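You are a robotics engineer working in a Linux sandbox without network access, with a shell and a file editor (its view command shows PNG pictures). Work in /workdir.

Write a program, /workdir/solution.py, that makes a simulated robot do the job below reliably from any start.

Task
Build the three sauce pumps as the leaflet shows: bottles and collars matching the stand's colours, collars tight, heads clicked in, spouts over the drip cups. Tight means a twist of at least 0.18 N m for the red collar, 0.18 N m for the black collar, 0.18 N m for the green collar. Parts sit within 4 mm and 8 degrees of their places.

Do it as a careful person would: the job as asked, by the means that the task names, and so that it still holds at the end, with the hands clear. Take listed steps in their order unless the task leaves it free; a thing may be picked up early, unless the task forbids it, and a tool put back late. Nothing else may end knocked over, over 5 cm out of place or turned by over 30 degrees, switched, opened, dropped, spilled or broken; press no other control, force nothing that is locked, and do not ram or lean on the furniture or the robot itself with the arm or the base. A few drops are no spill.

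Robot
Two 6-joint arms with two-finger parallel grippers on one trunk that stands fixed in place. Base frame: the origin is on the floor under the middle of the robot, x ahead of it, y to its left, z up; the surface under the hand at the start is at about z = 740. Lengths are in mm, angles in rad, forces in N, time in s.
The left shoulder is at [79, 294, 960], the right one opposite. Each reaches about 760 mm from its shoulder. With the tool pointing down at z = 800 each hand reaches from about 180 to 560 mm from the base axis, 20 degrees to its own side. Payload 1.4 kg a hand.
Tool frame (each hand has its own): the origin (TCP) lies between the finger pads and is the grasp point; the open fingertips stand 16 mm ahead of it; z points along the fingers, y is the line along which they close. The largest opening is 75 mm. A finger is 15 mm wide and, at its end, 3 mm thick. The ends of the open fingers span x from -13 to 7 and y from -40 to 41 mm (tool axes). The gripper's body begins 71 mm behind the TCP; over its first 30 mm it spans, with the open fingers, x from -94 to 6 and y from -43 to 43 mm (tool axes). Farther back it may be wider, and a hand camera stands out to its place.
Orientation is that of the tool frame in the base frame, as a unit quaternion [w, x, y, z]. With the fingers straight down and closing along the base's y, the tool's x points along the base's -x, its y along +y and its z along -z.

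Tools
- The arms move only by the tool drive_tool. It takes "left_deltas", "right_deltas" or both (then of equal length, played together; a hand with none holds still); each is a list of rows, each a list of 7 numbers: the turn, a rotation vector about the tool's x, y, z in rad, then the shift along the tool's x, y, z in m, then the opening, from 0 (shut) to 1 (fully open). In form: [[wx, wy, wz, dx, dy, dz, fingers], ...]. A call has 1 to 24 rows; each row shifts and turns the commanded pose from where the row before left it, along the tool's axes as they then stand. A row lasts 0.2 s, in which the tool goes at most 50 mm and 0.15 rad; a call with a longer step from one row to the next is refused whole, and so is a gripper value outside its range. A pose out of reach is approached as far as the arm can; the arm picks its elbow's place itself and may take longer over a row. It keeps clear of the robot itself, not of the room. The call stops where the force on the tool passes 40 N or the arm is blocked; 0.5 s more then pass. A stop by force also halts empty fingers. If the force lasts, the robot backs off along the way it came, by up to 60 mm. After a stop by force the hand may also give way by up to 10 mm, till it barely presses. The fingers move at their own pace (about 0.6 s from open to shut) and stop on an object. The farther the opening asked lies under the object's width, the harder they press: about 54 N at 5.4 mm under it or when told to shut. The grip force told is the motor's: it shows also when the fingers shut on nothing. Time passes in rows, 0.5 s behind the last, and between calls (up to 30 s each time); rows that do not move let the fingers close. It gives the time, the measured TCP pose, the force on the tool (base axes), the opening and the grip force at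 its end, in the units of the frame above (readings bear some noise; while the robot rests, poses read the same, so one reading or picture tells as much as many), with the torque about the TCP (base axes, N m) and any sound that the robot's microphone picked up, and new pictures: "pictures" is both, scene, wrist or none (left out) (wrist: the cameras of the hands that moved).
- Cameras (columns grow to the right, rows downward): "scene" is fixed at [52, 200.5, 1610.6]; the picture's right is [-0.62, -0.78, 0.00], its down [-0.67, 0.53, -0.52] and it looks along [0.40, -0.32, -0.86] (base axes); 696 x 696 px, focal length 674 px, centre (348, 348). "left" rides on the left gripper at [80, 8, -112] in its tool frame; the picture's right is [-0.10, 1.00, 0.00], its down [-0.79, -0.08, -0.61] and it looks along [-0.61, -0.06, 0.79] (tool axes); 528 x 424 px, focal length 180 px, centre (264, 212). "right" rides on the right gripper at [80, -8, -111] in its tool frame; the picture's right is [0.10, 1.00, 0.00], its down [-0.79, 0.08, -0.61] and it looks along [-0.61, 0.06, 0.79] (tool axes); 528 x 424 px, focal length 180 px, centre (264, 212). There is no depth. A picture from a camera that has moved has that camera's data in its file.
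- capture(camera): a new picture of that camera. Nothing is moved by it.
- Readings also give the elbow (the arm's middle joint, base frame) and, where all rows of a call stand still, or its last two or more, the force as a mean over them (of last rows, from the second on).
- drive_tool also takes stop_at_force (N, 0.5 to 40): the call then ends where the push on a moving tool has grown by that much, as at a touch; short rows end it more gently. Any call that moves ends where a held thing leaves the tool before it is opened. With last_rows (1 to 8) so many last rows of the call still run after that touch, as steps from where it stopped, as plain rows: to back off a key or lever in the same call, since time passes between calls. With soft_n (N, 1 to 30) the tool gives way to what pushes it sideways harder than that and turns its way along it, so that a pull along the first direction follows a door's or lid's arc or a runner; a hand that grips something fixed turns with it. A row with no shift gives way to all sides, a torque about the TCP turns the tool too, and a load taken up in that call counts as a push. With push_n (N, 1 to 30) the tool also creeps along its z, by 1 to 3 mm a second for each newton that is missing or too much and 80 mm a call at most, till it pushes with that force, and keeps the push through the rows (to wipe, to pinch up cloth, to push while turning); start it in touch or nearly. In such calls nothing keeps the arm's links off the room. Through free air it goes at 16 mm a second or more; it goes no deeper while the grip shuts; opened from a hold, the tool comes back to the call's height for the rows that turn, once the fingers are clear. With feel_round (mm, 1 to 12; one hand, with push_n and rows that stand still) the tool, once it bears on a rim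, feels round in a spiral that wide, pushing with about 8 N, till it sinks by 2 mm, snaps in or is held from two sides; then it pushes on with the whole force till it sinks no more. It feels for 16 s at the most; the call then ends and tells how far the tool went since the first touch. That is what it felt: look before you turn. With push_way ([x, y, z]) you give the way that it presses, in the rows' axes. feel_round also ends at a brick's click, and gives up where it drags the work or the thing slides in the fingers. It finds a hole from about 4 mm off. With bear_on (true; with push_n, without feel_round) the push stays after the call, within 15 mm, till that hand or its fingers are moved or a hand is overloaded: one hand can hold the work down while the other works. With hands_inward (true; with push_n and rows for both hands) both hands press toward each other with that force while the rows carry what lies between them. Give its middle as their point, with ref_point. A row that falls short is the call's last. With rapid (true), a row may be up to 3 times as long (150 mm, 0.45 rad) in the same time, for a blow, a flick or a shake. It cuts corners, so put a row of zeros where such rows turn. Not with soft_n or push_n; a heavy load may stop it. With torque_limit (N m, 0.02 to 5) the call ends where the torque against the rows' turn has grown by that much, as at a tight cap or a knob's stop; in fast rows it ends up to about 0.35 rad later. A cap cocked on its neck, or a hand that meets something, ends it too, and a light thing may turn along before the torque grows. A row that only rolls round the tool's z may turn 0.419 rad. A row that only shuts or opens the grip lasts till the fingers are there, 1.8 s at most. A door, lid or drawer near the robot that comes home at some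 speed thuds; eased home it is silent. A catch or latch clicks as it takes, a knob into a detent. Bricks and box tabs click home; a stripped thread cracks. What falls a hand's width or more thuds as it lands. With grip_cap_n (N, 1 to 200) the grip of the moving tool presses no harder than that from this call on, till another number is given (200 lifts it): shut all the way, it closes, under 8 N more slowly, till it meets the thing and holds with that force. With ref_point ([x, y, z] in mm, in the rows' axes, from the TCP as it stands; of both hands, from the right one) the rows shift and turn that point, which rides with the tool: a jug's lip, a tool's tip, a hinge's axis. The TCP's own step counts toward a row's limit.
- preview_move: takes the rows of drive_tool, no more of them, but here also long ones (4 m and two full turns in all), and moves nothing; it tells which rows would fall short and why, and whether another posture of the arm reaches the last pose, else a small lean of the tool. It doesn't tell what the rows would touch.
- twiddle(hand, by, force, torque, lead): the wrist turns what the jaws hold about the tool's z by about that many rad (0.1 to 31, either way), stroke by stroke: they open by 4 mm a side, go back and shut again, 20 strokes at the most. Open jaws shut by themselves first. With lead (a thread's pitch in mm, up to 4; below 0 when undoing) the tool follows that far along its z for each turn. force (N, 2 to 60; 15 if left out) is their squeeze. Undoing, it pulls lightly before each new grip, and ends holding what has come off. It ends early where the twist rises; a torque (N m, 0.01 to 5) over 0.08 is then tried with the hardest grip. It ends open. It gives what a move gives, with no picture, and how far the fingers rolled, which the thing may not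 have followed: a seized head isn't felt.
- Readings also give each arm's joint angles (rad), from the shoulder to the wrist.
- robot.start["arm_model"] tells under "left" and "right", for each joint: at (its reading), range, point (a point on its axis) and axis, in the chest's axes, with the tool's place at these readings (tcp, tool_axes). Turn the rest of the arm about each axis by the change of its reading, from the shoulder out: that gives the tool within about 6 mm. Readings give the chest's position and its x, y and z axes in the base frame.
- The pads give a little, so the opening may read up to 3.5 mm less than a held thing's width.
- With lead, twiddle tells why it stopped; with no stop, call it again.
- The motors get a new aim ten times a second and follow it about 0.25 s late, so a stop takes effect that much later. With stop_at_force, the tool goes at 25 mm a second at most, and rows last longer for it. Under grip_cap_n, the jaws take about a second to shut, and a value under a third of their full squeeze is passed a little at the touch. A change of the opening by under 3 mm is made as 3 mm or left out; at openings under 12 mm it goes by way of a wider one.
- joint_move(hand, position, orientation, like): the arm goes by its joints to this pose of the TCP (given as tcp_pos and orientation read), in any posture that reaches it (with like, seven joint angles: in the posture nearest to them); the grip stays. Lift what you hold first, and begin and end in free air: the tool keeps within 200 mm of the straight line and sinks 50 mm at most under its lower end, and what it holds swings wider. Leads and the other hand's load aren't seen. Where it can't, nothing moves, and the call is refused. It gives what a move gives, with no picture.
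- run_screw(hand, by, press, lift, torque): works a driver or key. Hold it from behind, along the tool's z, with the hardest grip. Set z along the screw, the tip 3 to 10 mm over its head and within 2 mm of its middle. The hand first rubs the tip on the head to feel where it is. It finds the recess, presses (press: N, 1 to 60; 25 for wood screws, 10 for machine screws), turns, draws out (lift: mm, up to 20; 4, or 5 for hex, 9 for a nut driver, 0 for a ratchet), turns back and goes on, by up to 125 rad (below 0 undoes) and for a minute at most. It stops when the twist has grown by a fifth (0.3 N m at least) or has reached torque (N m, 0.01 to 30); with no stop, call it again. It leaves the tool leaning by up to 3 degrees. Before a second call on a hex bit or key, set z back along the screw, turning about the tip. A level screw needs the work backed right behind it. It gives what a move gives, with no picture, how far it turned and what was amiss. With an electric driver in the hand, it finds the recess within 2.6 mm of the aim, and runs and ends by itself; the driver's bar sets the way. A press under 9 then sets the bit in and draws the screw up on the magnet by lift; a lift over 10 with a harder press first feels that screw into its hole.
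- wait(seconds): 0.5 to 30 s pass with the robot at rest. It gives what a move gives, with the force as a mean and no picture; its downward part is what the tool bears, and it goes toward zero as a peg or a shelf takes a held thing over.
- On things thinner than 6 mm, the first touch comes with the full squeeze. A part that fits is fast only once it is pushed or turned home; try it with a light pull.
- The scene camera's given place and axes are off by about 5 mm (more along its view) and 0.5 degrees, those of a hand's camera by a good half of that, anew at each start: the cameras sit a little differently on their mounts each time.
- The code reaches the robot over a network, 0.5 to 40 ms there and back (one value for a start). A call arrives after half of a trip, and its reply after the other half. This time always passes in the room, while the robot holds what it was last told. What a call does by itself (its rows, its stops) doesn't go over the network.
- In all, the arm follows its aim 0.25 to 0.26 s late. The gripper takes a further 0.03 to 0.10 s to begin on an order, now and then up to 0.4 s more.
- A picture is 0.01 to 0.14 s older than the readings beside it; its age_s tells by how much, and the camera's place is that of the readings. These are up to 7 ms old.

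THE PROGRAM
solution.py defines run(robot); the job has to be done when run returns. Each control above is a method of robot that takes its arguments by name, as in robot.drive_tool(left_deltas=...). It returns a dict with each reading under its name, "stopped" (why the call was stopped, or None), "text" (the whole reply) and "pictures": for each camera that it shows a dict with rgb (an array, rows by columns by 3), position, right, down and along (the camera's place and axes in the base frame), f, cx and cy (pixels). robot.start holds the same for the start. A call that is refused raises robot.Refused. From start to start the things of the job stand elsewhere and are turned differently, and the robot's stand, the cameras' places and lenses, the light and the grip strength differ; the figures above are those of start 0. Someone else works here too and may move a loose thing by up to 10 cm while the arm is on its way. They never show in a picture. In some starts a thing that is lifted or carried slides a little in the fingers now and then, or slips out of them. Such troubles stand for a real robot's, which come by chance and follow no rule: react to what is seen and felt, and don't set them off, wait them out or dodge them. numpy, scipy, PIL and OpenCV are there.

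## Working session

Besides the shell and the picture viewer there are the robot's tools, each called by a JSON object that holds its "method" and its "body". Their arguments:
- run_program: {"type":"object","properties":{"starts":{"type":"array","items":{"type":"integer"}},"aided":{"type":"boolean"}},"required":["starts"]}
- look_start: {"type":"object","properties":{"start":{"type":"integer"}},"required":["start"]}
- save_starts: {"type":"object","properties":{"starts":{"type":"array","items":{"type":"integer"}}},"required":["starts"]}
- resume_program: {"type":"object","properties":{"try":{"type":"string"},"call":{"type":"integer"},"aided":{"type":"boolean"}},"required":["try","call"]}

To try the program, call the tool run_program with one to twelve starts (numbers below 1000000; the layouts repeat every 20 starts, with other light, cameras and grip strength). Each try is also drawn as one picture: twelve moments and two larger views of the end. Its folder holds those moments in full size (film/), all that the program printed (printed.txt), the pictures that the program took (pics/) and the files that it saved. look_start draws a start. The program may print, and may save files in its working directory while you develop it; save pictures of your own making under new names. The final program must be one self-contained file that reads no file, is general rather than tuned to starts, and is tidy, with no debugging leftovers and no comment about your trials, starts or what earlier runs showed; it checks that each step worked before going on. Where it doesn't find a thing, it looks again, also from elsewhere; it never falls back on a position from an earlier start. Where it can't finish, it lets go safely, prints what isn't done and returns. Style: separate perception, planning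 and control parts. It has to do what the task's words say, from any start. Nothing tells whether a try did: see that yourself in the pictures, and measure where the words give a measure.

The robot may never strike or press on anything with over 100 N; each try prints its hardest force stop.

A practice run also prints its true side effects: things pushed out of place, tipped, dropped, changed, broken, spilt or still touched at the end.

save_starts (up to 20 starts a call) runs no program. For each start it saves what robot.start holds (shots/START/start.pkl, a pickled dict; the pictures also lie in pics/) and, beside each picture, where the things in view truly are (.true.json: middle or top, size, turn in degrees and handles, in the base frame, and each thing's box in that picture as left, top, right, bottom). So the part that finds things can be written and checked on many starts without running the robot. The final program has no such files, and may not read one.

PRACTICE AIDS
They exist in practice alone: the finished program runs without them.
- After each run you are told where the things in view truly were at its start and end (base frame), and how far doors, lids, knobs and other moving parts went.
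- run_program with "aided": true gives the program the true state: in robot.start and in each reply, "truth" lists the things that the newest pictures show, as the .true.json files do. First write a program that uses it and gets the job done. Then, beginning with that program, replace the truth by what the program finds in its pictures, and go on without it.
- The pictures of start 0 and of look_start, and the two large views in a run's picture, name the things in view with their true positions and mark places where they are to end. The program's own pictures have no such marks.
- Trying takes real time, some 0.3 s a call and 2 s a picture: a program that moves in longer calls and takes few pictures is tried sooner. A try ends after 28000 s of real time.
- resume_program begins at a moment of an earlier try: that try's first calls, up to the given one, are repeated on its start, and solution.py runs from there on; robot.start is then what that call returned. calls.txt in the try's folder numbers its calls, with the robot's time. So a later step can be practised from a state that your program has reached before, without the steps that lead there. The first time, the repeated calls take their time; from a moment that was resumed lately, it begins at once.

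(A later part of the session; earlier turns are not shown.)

```bash
cd /workdir; ls; wc -l src/*.py dev/*.py
```

```text
cache
dev
pics
runs
shots
solution.py
src
start0
   285 src/a_geometry.py
   276 src/b_models.py
   187 src/c_kinematics.py
   291 src/d_vision.py
    75 src/e_world.py
   278 src/f_detect.py
   129 src/g_paths.py
   354 src/h_grasps.py
   106 src/j_control.py
   154 src/k_skills.py
    18 dev/arcs.py
    15 dev/cache.py
    27 dev/dbg.py
    22 dev/det.py
    38 dev/dims.py
    31 dev/dv.py
   143 dev/exp.py
    48 dev/fingers.py
   141 dev/fit0.py
   206 dev/fit1.py
    67 dev/kin0.py
    10 dev/mont.py
    33 dev/plan.py
    24 dev/replay.py
     7 dev/show.py
    11 dev/t.py
  2976 total
```

```bash
cd /workdir; cat src/a_geometry.py src/b_models.py
```

```text
"""Builds three sauce pumps in their stand, in the leaflet's order.

The file runs from the bottom layer up: geometry, models, perception, planning, control and the job itself.
Lengths are in mm, angles in rad and poses are 4 x 4 matrices in the base frame unless a name says otherwise.
"""
import itertools
from dataclasses import dataclass, field

import cv2
import numpy as np
from scipy import ndimage
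from scipy.linalg import block_diag
from scipy.sparse.csgraph import dijkstra
from scipy.spatial import ConvexHull
from scipy.spatial.transform import Rotation

# ======================================================================================================================
# Geometry
# ======================================================================================================================

EX, EY, EZ = np.eye(3)
DEG = np.pi / 180


def unit(v):
    v = np.asarray(v, float)
    return v / np.maximum(np.linalg.norm(v, axis=-1, keepdims=True), 1e-12)


def norm(v):
    return np.linalg.norm(v, axis=-1)


def wrap(angle, period=2 * np.pi):
    return (angle + period / 2) % period - period / 2


def rot(vector):
    """Rotation matrices of rotation vectors."""
    vector = np.asarray(vector, float)
    return Rotation.from_rotvec(vector.reshape(-1, 3)).as_matrix().reshape(vector.shape[:-1] + (3, 3))


def rot_about(axis, angle):
    return rot(np.asarray(angle, float)[..., None] * axis)


def rotvec(matrix):
    return Rotation.from_matrix(matrix.reshape(-1, 3, 3)).as_rotvec().reshape(matrix.shape[:-2] + (3,))


def rot_between(a, b):
    """The shortest rotation that takes direction a to direction b."""
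    axis = np.cross(a, b)
    return rot(unit(axis) * np.arctan2(norm(axis), np.dot(a, b)))


def angle_between(a, b):
    return np.arccos(np.clip(np.sum(unit(a) * unit(b), -1), -1, 1))


def frame(rotation=np.eye(3), origin=(0, 0, 0)):
    rotation, origin = np.asarray(rotation, float), np.asarray(origin, float)
    out = np.zeros(np.broadcast_shapes(rotation.shape[:-2], origin.shape[:-1]) + (4, 4))
    out[..., :3, :3], out[..., :3, 3], out[..., 3, 3] = rotation, origin, 1
    return out


def shift(vector):
    return frame(origin=vector)


def upright(origin, yaw=0.0):
    return frame(rot_about(EZ, yaw), origin)


def axes_from(z, y):
    """Rotation whose z axis is z and whose y axis is as near to y as may be."""
    z = unit(z)
    x = unit(np.cross(y, z))
    return np.stack(np.broadcast_arrays(x, np.cross(z, x), z), -1)


def across(axis):
    return unit(np.cross(axis, EX if abs(unit(axis)[0]) < 0.9 else EY))


def inverse(pose):
    back = np.swapaxes(pose[..., :3, :3], -1, -2)
    return frame(back, -(back @ pose[..., :3, 3:])[..., 0])


def apply(pose, points):
    """Points (3,) or (n, 3) carried by one pose or by a stack of poses."""
    points = np.asarray(points, float)
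    if points.ndim == 1:
        return pose[..., :3, :3] @ points + pose[..., :3, 3]
    return points @ np.swapaxes(pose[..., :3, :3], -1, -2) + pose[..., None, :3, 3]


def turned(pose, rotation, pivot):
    """The pose after a rotation, given in the outer frame, about a point."""
    return frame(rotation, pivot - rotation @ pivot) @ pose


def blend(a, b, fractions):
    """Poses on the straight way from a to b."""
    t = np.asarray(fractions, float)[..., None]
    return frame(a[:3, :3] @ rot(t * rotvec(a[:3, :3].T @ b[:3, :3])), a[:3, 3] + t * (b[:3, 3] - a[:3, 3]))


def gap_between(a, b):
    """Distance and angle between two poses."""
    return norm(a[:3, 3] - b[:3, 3]), norm(rotvec(a[:3, :3].T @ b[:3, :3]))


def heading(direction):
    return np.arctan2(direction[..., 1], direction[..., 0])


def circle_points(centre, axis, radius, count):
    u = across(axis)
    angles = (np.arange(count)[:, None] + 0.5) * 2 * np.pi / count
    outward = np.cos(angles) * u + np.sin(angles) * np.cross(unit(axis), u)
    return np.asarray(centre, float) + radius * outward, outward


class Solid:
    """A convex piece of one material, the hull of its corners."""

    def __init__(self, corners, material):
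        hull = ConvexHull(corners)
        self.material = material
        self.corners = np.asarray(corners, float)[hull.vertices]
        self.triangles = np.asarray(corners, float)[hull.simplices]
        self.planes = hull.equations[np.unique(np.round(hull.equations, 3), axis=0, return_index=True)[1]]
        self.low, self.high = self.corners.min(0), self.corners.max(0)
        self.centre = (self.low + self.high) / 2
        self.radius = norm(self.corners - self.centre).max()

    def distance(self, points):
        """Signed distance; it is on the short side next to corners."""
        return (self.planes[:, :3] @ points.T + self.planes[:, 3:]).max(0)

    def entry(self, eye, rays, shrink):
        """Where eye + t * ray enters the solid, as t; infinite for a miss."""
        rate = self.planes[:, :3] @ rays.T + 1e-12
        t = -((self.planes[:, :3] @ eye + self.planes[:, 3])[:, None] + shrink) / rate
        enter = np.where(rate < 0, t, 0).max(0, initial=0)
        return np.where(enter < np.where(rate > 0, t, np.inf).min(0), enter, np.inf)


class Shape:
    """Solids for sight lines and clearances, and the edges that a picture shows of them.

    An edge sample is a row: point, direction, radius, slope. With a radius it stands for the two outlines of a round
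    rod about that point. screens are the solids that stop sight lines; they are the same unless the thing is hollow.
    """

    def __init__(self, material):
        self.solids, self.screens, self.material = [], [], material
        self.edges = np.zeros((0, 8))

    def of(self, material):
        """Sets the material of the solids that follow."""
        self.material = material
        return self

    def _add_edges(self, points, directions, radii=0.0, slope=0.0):
        rows = np.zeros((len(points), 8))
        rows[:, :3], rows[:, 3:6], rows[:, 6], rows[:, 7] = points, directions, radii, slope
        self.edges = np.vstack([self.edges, rows])
        return self

    def line(self, a, b, count):
        a, b = np.asarray(a, float), np.asarray(b, float)
        return self._add_edges(a + (np.arange(count)[:, None] + 0.5) / count * (b - a), unit(b - a))

    def outline(self, corners, counts):
        for a, b, count in zip(corners, np.roll(corners, -1, 0), itertools.cycle(counts)):
            self.line(a, b, count)
        return self

    def circle(self, centre, radius, count, axis=EZ):
        points, outward = circle_points(centre, axis, radius, count)
        return self._add_edges(points, np.cross(unit(axis), outward))

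    def hull(self, *corners):
        self.solids.append(Solid(np.vstack(corners), self.material))
        return self

    def box(self, low, high):
        return self.hull(list(itertools.product(*zip(low, high))))

    def rod(self, a, b, radius, end_radius=None, count=0, solid=True):
        """A round rod or cone from a to b, with count samples on its outline."""
        a, b = np.asarray(a, float), np.asarray(b, float)
        end_radius = radius if end_radius is None else end_radius
        if solid:
            sides = 16 if max(radius, end_radius) > 13 else 12 if max(radius, end_radius) > 6 else 8
            swell = 2 / (1 + np.cos(np.pi / sides))
            self.hull(circle_points(a, b - a, radius * swell, sides)[0],
                      circle_points(b, b - a, end_radius * swell, sides)[0])
        t = (np.arange(count) + 0.5) / max(count, 1)
        return self._add_edges(a + t[:, None] * (b - a), unit(b - a), radius + t * (end_radius - radius),
                               (end_radius - radius) / norm(b - a))

    def hollow(self, section):
        """Lets sight lines meet only the ring that this convex section, as pairs of radius and z, sweeps about z."""
        outward = circle_points(np.zeros(3), EZ, 1.012, 16)[0]
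        for pair in zip(outward, outward @ rot(0.48 * EZ)):
            self.screens.append(Solid([r * way + z * EZ for r, z in section for way in pair], self.material))
        return self

    def finish(self):
        self.screens = self.screens or self.solids
        self.corners = np.vstack([s.corners for s in self.solids])
        self.centre = (self.corners.min(0) + self.corners.max(0)) / 2
        self.radius = norm(self.corners - self.centre).max()
        self.centres = np.array([s.centre for s in self.screens])
        self.radii = np.array([s.radius for s in self.screens])
        return self

    def skin(self, step):
        """Points about step apart on the surface."""
        found = []
        for solid in self.solids:
            for a, b, c in solid.triangles:
                count = int(np.ceil(2 * max(norm(b - a), norm(c - a), norm(c - b)) / step))
                i, j = np.nonzero(np.add.outer(np.arange(count + 1), np.arange(count + 1)) <= count)
                found.append(a + np.outer(i / count, b - a) + np.outer(j / count, c - a))
        points = np.vstack([self.corners] + found)
        points = points[np.min([s.distance(points) for s in self.solids], 0) > -0.2]
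        return points[np.sort(np.unique(np.floor(points / step), axis=0, return_index=True)[1])]

    def distance(self, points, reach):
        """Signed distance of points in the shape's frame, cut off at reach."""
        out = np.full(len(points), float(reach))
        for solid in self.solids:
            near = np.flatnonzero(((points > solid.low - reach) & (points < solid.high + reach)).all(-1))
            if len(near):
                out[near] = np.minimum(out[near], solid.distance(points[near]))
        return out

    def entry(self, eye, rays, shrink):
        """Where each ray from the eye first meets the shape, as a multiple of the ray, and the material there."""
        depth, material = np.full(len(rays), np.inf), np.zeros(len(rays), int)
        offsets = self.centres - eye
        along = offsets @ unit(rays).T
        passes = (along ** 2 > (np.sum(offsets ** 2, -1) - self.radii ** 2)[:, None]) & (along > -self.radii[:, None])
        for k in np.flatnonzero(passes.any(1)):
            near = np.flatnonzero(passes[k])
            t = self.screens[k].entry(eye, rays[near], shrink[near])
            closer = t < depth[near]
            depth[near[closer]], material[near[closer]] = t[closer], self.screens[k].material
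        return depth, material


@dataclass(eq=False)
class Body:
    shape: Shape
    pose: np.ndarray

    @property
    def middle(self):
        return apply(self.pose, self.shape.centre)

    def distance(self, points, reach):
        return self.shape.distance(apply(inverse(self.pose), points), reach)


def first_hits(bodies, eye, rays, shrink=0.0):
    """For each ray from the eye: the multiple of it at which it first meets a body, the material and the body."""
    depth, material, which = np.full(len(rays), np.inf), np.zeros(len(rays), int), np.full(len(rays), -1)
    directions, shrink = unit(rays), np.broadcast_to(shrink, len(rays))
    for k, body in enumerate(bodies):
        offset = body.middle - eye
        along = directions @ offset
        near = np.flatnonzero((offset @ offset - along ** 2 < body.shape.radius ** 2) & (along > -body.shape.radius))
        if len(near):
            turn = body.pose[:3, :3]
            t, met = body.shape.entry((eye - body.pose[:3, 3]) @ turn, rays[near] @ turn, shrink[near])
            closer = t < depth[near]
            depth[near[closer]], material[near[closer]], which[near[closer]] = t[closer], met[closer], k
    return depth, material, which
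from a_geometry import *

# ======================================================================================================================
# Models. All poses from here on are in the board's frame: its origin is the middle of the board's top.
# ======================================================================================================================

GREY, BROWN, RED, GREEN, BLACK, YELLOW, WHITE, COIL, PAPER, UNKNOWN = range(10)
COLOURS = {"red": RED, "black": BLACK, "green": GREEN}

BOARD_IN_BASE_Z, TABLE_Z, BOARD_HALF = 750.0, -10.0, np.array([159.2, 359.2])
PLATE_Z, POCKET_X, POCKET_TOP, RING_X = 7.5, 55.3, 43.8, -11.0
STATION_Y = {"red": 80.0, "black": 0.0, "green": -80.0}
HOLDER_YS = (-200.0, -255.0, -310.0)
PEG_X, PEG_TOP, SOCKET_X, SOCKET_TOP, RACK_X, RACK_TOP = 35.4, 12.3, -39.6, 25.2, 125.0, 99.5

CUP_HEIGHT, CUP_RADIUS = 20.0, 22.3
BOTTLE_HALF, BOTTLE_HEIGHT, NECK_RADIUS = 27.4, 104.0, 16.2
TUBE_HEIGHT, TUBE_RADIUS, BORE_RADIUS, FLANGE_Z, FLANGE_TOP = 119.4, 10.4, 7.5, 93.0, 95.0
COLLAR_HEIGHT, COLLAR_RADIUS, COLLAR_HOLE, COLLAR_CEILING = 16.0, 20.5, 11.0, 14.0
SPRING_HEIGHT, SPRING_RADIUS = 36.0, 6.85
STEM_HEIGHT, STEM_RADIUS, HEAD_HEIGHT, KNOB_RADIUS = 27.0, 4.75, 44.5, 14.0
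SPOUT_ROOT, SPOUT_BEND, SPOUT_END = np.array([[0, 0, 38.0], [66, 0, 36.4], [67, 0, 23.4]])
SPOUT_RADIUS = 4.1

LEAFLET_HALF, LEAFLET_LENGTH, LEAFLET_LEAN = 210.0, 300.0, 30 * DEG
MAX_OPENING, FINGERTIP = 75.0, 16.0


def rectangle(x0, x1, y0, y1, z):
    return np.array([[x0, y0, z], [x1, y0, z], [x1, y1, z], [x0, y1, z]], float)


def on_axis(z):
    return np.array([0.0, 0.0, z])


def board_shape():
    (x, y), shape = BOARD_HALF, Shape(BROWN)
    shape.box((-x, -y, TABLE_Z + 2.9), (x, y, 0))
    shape.outline(rectangle(-x, x, -y, y, -1), (54, 120)).outline(rectangle(-x, x, -y, y, TABLE_Z + 2.9), (54, 120))
    return shape.finish()


def stand_shape():
    plate = rectangle(-55.2, 94.7, -124.6, 124.6, PLATE_Z)
    shape = Shape(BROWN).hull(plate * (1, 1, 0), plate - 0.1 * EZ)
    shape.of(GREY).hull(plate - 0.2 * EZ, plate).outline(plate, (22, 36))
    for colour, y in STATION_Y.items():
        outer, inner = (rectangle(POCKET_X - h, POCKET_X + h, y - h, y + h, POCKET_TOP) for h in (31.8, 30.0))
        shape.of(GREY).outline(outer, (8,)).circle((RING_X, y, PLATE_Z + 3), 22, 14)
        for k in range(4):
            top = np.vstack([outer[[k - 1, k]], inner[[k - 1, k]]])
            shape.hull(top, top * (1, 1, 0)).line(outer[k], (*outer[k, :2], PLATE_Z), 5)
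        label = rectangle(-51.7, -37.7, y - 29.7, y + 29.7, PLATE_Z + 0.05)
        shape.of(COLOURS[colour]).hull(label, label - 0.2 * EZ).outline(label, (4, 12))
    return shape.finish()


def holders_shape():
    """The pegs and sockets in which springs and heads may stand."""
    shape = Shape(BROWN)
    for y in HOLDER_YS:
        peg, socket = np.array([[PEG_X, y, 0], [SOCKET_X, y, 0]])
        shape.of(BROWN).rod(peg, peg + PEG_TOP * EZ, 4.3, count=2).circle(peg + PEG_TOP * EZ, 4.3, 6)
        top = socket + SOCKET_TOP * EZ
        shape.rod(socket, top, 9.2, count=4).circle(top, 9.2, 10).circle(socket, 9.2, 8)
        shape.of(BLACK).rod(top - EZ, top + 0.05 * EZ, 5).circle(top, 5, 10)
    return shape.finish()


def rack_shape():
    shape, y = Shape(BROWN), HOLDER_YS[1]
    outer = rectangle(RACK_X - 19.8, RACK_X + 19.8, y - 84.3, y + 84.3, RACK_TOP)
    inner = rectangle(RACK_X - 19.8, RACK_X + 19.8, y - 80.3, y + 80.3, RACK_TOP - 3)
    shape.hull(outer, outer - 3 * EZ).outline(outer, (7, 22)).outline(inner, (7, 22))
    for side in (slice(0, 2), slice(2, 4)):
        top = np.vstack([outer[side], inner[side]])
        shape.hull(top, top * (1, 1, 0))
        for corner in top:
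            shape.line(corner, corner * (1, 1, 0), 12)
    for y in HOLDER_YS:
        hole = np.array([RACK_X - 0.5, y, RACK_TOP])
        shape.of(GREY).rod(hole - EZ, hole + 0.05 * EZ, 10.9).circle(hole, 10.9, 12)
    return shape.finish()


def leaflet_face(u, v):
    """Points of the leaflet's face in its own frame; u runs from -1 to 1 to the right, v from 0 to 1 upward."""
    u, v = np.broadcast_arrays(np.asarray(u, float), np.asarray(v, float))
    length = v * LEAFLET_LENGTH
    return np.stack([length * np.sin(LEAFLET_LEAN), -u * LEAFLET_HALF, length * np.cos(LEAFLET_LEAN) + 5], -1)


def leaflet_shape():
    face = leaflet_face([-1, 1, 1, -1], [0, 0, 1, 1])
    return Shape(PAPER).hull(face, face + EX).outline(face, (60, 44)).finish()


def with_bore(shape, height, radius, count, material=BLACK):
    return shape.circle(on_axis(height), radius, count).of(material).rod(on_axis(height - 1), on_axis(height + 0.05),
                                                                          radius).finish()


def cup_shape():
    shape = Shape(YELLOW).rod(on_axis(0), on_axis(CUP_HEIGHT), 17.6, CUP_RADIUS, 5)
    return shape.circle(on_axis(CUP_HEIGHT), CUP_RADIUS, 36).circle(on_axis(0), 17.6, 28).finish()


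def bottle_shape(material):
    def section(z):
        return [(a * (BOTTLE_HALF - 2.4 * k), b * (BOTTLE_HALF - 2.4 * (1 - k)), z)
                for a, b, k in itertools.product((1, -1), (1, -1), (0, 1))]

    shape, flat = Shape(material), BOTTLE_HALF - 4
    shape.hull(section(0), section(80), circle_points(on_axis(87), EZ, NECK_RADIUS, 8)[0])
    for a, b in itertools.product((flat, -flat), repeat=2):
        shape.rod((a, b, 4), (a, b, 77), 4, count=12, solid=False)
    for z, side in itertools.product((0, 80), (BOTTLE_HALF, -BOTTLE_HALF)):
        shape.line((-flat, side, z), (flat, side, z), 8).line((side, -flat, z), (side, flat, z), 8)
    shape.rod(on_axis(87), on_axis(BOTTLE_HEIGHT), NECK_RADIUS, count=5).circle(on_axis(BOTTLE_HEIGHT), NECK_RADIUS, 24)
    return with_bore(shape, BOTTLE_HEIGHT, 10.75, 20)


def tube_shape():
    shape = Shape(WHITE).rod(on_axis(0), on_axis(58), 4, count=14).circle(on_axis(0), 3.7, 8)
    shape.rod(on_axis(58), on_axis(67), 4, TUBE_RADIUS, 3).rod(on_axis(67), on_axis(FLANGE_Z), TUBE_RADIUS, count=8)
    shape.rod(on_axis(FLANGE_Z), on_axis(FLANGE_TOP), 16.1)
    shape.circle(on_axis(FLANGE_Z), 16.1, 20).circle(on_axis(FLANGE_TOP), 16.1, 20)
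    shape.rod(on_axis(FLANGE_TOP), on_axis(TUBE_HEIGHT), TUBE_RADIUS, count=7)
    return with_bore(shape.circle(on_axis(TUBE_HEIGHT), TUBE_RADIUS, 28), TUBE_HEIGHT, BORE_RADIUS, 24, GREY)


def collar_shape(material):
    shape = Shape(material).rod(on_axis(0), on_axis(COLLAR_HEIGHT), COLLAR_RADIUS, count=4)
    shape.circle(on_axis(15.3), 20.2, 36).circle(on_axis(0.7), 20.2, 28)
    shape.circle(on_axis(0), 17.5, 20).circle(on_axis(COLLAR_HEIGHT), COLLAR_HOLE, 28)
    return shape.hollow([(COLLAR_HOLE, COLLAR_HEIGHT), (19.5, COLLAR_HEIGHT), (20.2, 15.3), (20.2, 0.7), (19.5, 0),
                         (17.5, 0), (COLLAR_HOLE, COLLAR_CEILING)]).finish()


def spring_shape():
    shape = Shape(COIL).rod(on_axis(0), on_axis(SPRING_HEIGHT), SPRING_RADIUS, count=10)
    return shape.circle(on_axis(0.4), SPRING_RADIUS, 12).circle(on_axis(SPRING_HEIGHT - 0.4), SPRING_RADIUS, 12).finish()


def head_shape():
    shape = Shape(WHITE).rod(on_axis(0), on_axis(STEM_HEIGHT), STEM_RADIUS, count=8).circle(on_axis(0.2), 4.3, 8)
    shape.rod(on_axis(STEM_HEIGHT), on_axis(HEAD_HEIGHT), KNOB_RADIUS, count=5)
    shape.circle(on_axis(STEM_HEIGHT), 13.4, 24).circle(on_axis(HEAD_HEIGHT), 13, 24)
    out, down = SPOUT_BEND - SPOUT_ROOT, SPOUT_END - SPOUT_BEND
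    shape.rod(SPOUT_ROOT, SPOUT_BEND + 2 * EX, SPOUT_RADIUS).rod(SPOUT_BEND, SPOUT_END, SPOUT_RADIUS)
    shape.rod(SPOUT_ROOT + 0.25 * out, SPOUT_ROOT + 0.93 * out, SPOUT_RADIUS, count=14, solid=False)
    shape.rod(SPOUT_BEND + 0.3 * down, SPOUT_END, SPOUT_RADIUS, count=3, solid=False)
    return shape.circle(SPOUT_END, SPOUT_RADIUS, 8, down).finish()


class Kind:
    """A kind of part. anchor is the middle of its thickest place and turns its symmetry about z (0: round).

    rests lists the directions of its own frame that point up when it lies still on a level top.
    """

    def __init__(self, name, colour, shape, anchor, turns, rests):
        self.name, self.colour, self.shape, self.anchor, self.turns = name, colour, shape, on_axis(anchor), turns
        self.rests, self.material = unit(rests), shape.solids[0].material
        self.stands = name in ("drip cup", "bottle", "collar")
        self.thickness = max(-solid.distance(self.anchor[None])[0] for solid in shape.solids)
        self.skin = shape.skin(float(np.clip(self.thickness / 2, 4, 9)))
        self.corners = shape.corners[ConvexHull(shape.corners).vertices]
        step, random = float(np.clip(self.thickness / 3, 2.5, 8)), np.random.default_rng(0)
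        grid = np.mgrid[tuple(slice(a - 12, b + 12, step) for a, b in zip(shape.corners.min(0), shape.corners.max(0)))]
        grid = random.permutation(grid.reshape(3, -1).T)
        depth = shape.distance(grid, 12)
        kept = random.random(len(grid)) < np.where(depth < -4, 0.3, 1)
        self.core, self.halo = grid[(depth < -1) & kept][:140], grid[(depth > 3) & (depth < 8)][:100]

    def __str__(self):
        return f"{self.colour} {self.name}".strip()

    def nearest_rest(self, poses):
        """For each pose: the one of rests that is nearest to pointing up, as a direction in the outer frame."""
        azimuth = heading(poses[..., 2, :3])
        if self.turns:
            azimuth = azimuth - wrap(azimuth, 2 * np.pi / self.turns)
        ups = self.rests @ np.swapaxes(poses[..., :3, :3] @ rot_about(EZ, azimuth), -1, -2)
        return np.take_along_axis(ups, ups[..., 2:].argmax(-2)[..., None], -2)[..., 0, :]

    def hover(self, poses):
        """How far above the ground the part's lowest point is."""
        corners = apply(poses, self.corners)
        return (corners[..., 2] - ground(corners)).min(-1)


def ground(points):
    x, y = points[..., 0], points[..., 1]
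    on_board = (np.abs(x) < BOARD_HALF[0]) & (np.abs(y) < BOARD_HALF[1])
    return np.where((x > -55.2) & (x < 94.7) & (np.abs(y) < 124.6), PLATE_Z, np.where(on_board, 0, TABLE_Z))


CUP = Kind("drip cup", "", cup_shape(), CUP_HEIGHT / 2, 0, [EZ, -EZ])
BOTTLES = {colour: Kind("bottle", colour, bottle_shape(material), 44, 4, [EZ, EX])
           for colour, material in COLOURS.items()}
TUBE = Kind("tube", "", tube_shape(), 80, 0, [EZ, (1, 0, 0.13), -EZ])
COLLARS = {colour: Kind("collar", colour, collar_shape(material), COLLAR_HEIGHT / 2, 0, [EZ, EX, -EZ])
           for colour, material in COLOURS.items()}
SPRING = Kind("spring", "", spring_shape(), SPRING_HEIGHT / 2, 0, [EZ, EX, -EZ])
HEAD = Kind("head", "", head_shape(), (STEM_HEIGHT + HEAD_HEIGHT) / 2, 1, [EZ, (-0.15, 1, 0), (-0.15, -1, 0), -EZ])


class Part(Body):
    def __init__(self, kind, pose):
        super().__init__(kind.shape, pose)
        self.kind, self.skin = kind, kind.skin
        self.station = None


# Cuts through a finger from its tip back: z, its front and rear x, and its inner and outer face beyond the half opening.
FINGER_CUTS = np.array([[17.3, 5.0, -4.0, 0.2, 3.4],
                        [-1.0, 5.0, -19.0, 0.3, 5.4],
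                        [-36.0, 5.0, -52.0, 2.6, 18.5],
                        [-54.0, 5.0, -84.0, 2.6, 26.3],
                        [-76.0, 6.0, -94.0, 2.6, 27.0]])


def finger_shape(side, cuts=FINGER_CUTS):
    """One finger of the shut hand, in the tool's frame."""
    shape = Shape(BLACK)
    rings = [np.array([(front, side * outer, z), (front, side * inner, z), (rear, side * inner, z),
                       (rear, side * outer, z)]) for z, front, rear, inner, outer in cuts]
    for k, count in enumerate((8, 16, 8)):
        shape.hull(rings[k], rings[k + 1]).line(rings[k][0], rings[k + 1][0], count)
        shape.line(rings[k][2], rings[k + 1][2], count)
    return shape.line(rings[0][2], rings[0][3], 2).of(UNKNOWN).hull(rings[3], rings[4]).finish()


def palm_shape():
    shape = Shape(UNKNOWN).box((-94, -45, -92), (8, 45, -65)).box((-94, -15, -112), (-70, 15, -90))
    return shape.rod((-44, 0, -90), (-44, 0, -196), 30).finish()


def camera_shape():
    return Shape(UNKNOWN).rod((-16, 0, -122), (80, 0, -122), 11).box((70, -23, -138), (106, 23, -104)).finish()


def link_shape(length, radius):
    return Shape(UNKNOWN).rod(on_axis(-0.8 * radius), on_axis(length + 0.8 * radius), radius).finish()


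class Gripper:
    """The hand's solids, and points on their surface for clearance checks."""

    def __init__(self):
        self.fingers, self.palm, self.camera = (finger_shape(1), finger_shape(-1)), palm_shape(), camera_shape()
        fine, coarse = self.fingers[0].skin(4.5), self.fingers[0].skin(11)
        self.finger_skin = np.vstack([fine[fine[:, 2] > -14], coarse[(coarse[:, 2] <= -14) & (coarse[:, 2] > -66)]])
        self.finger_skin[:, 2] = np.minimum(self.finger_skin[:, 2], FINGERTIP)
        self.body_skin = np.vstack([self.palm.skin(20), self.camera.skin(16)])
        self.extremes = self.points(0)[np.unique((self.points(0) @ circle_points(np.zeros(3), EY, 1, 60)[0].T).argmax(0))]
        self.extremes = np.vstack([self.extremes, self.extremes * (1, -1, 1)])

    def finger_bodies(self, tool, opening):
        return [Body(shape, tool @ shift(side * opening / 2 * EY)) for shape, side in zip(self.fingers, (1, -1))]

    def bodies(self, tool, opening):
        return self.finger_bodies(tool, opening) + [Body(self.palm, tool), Body(self.camera, tool)]

    def finger_points(self, opening):
        one = self.finger_skin + opening / 2 * EY
        return np.vstack([one, one * (1, -1, 1)])

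    def points(self, opening):
        return np.vstack([self.finger_points(opening), self.body_skin])


GRIPPER = Gripper()
FIXTURE = [Body(make(), np.eye(4)) for make in (board_shape, stand_shape, holders_shape, rack_shape)]
```

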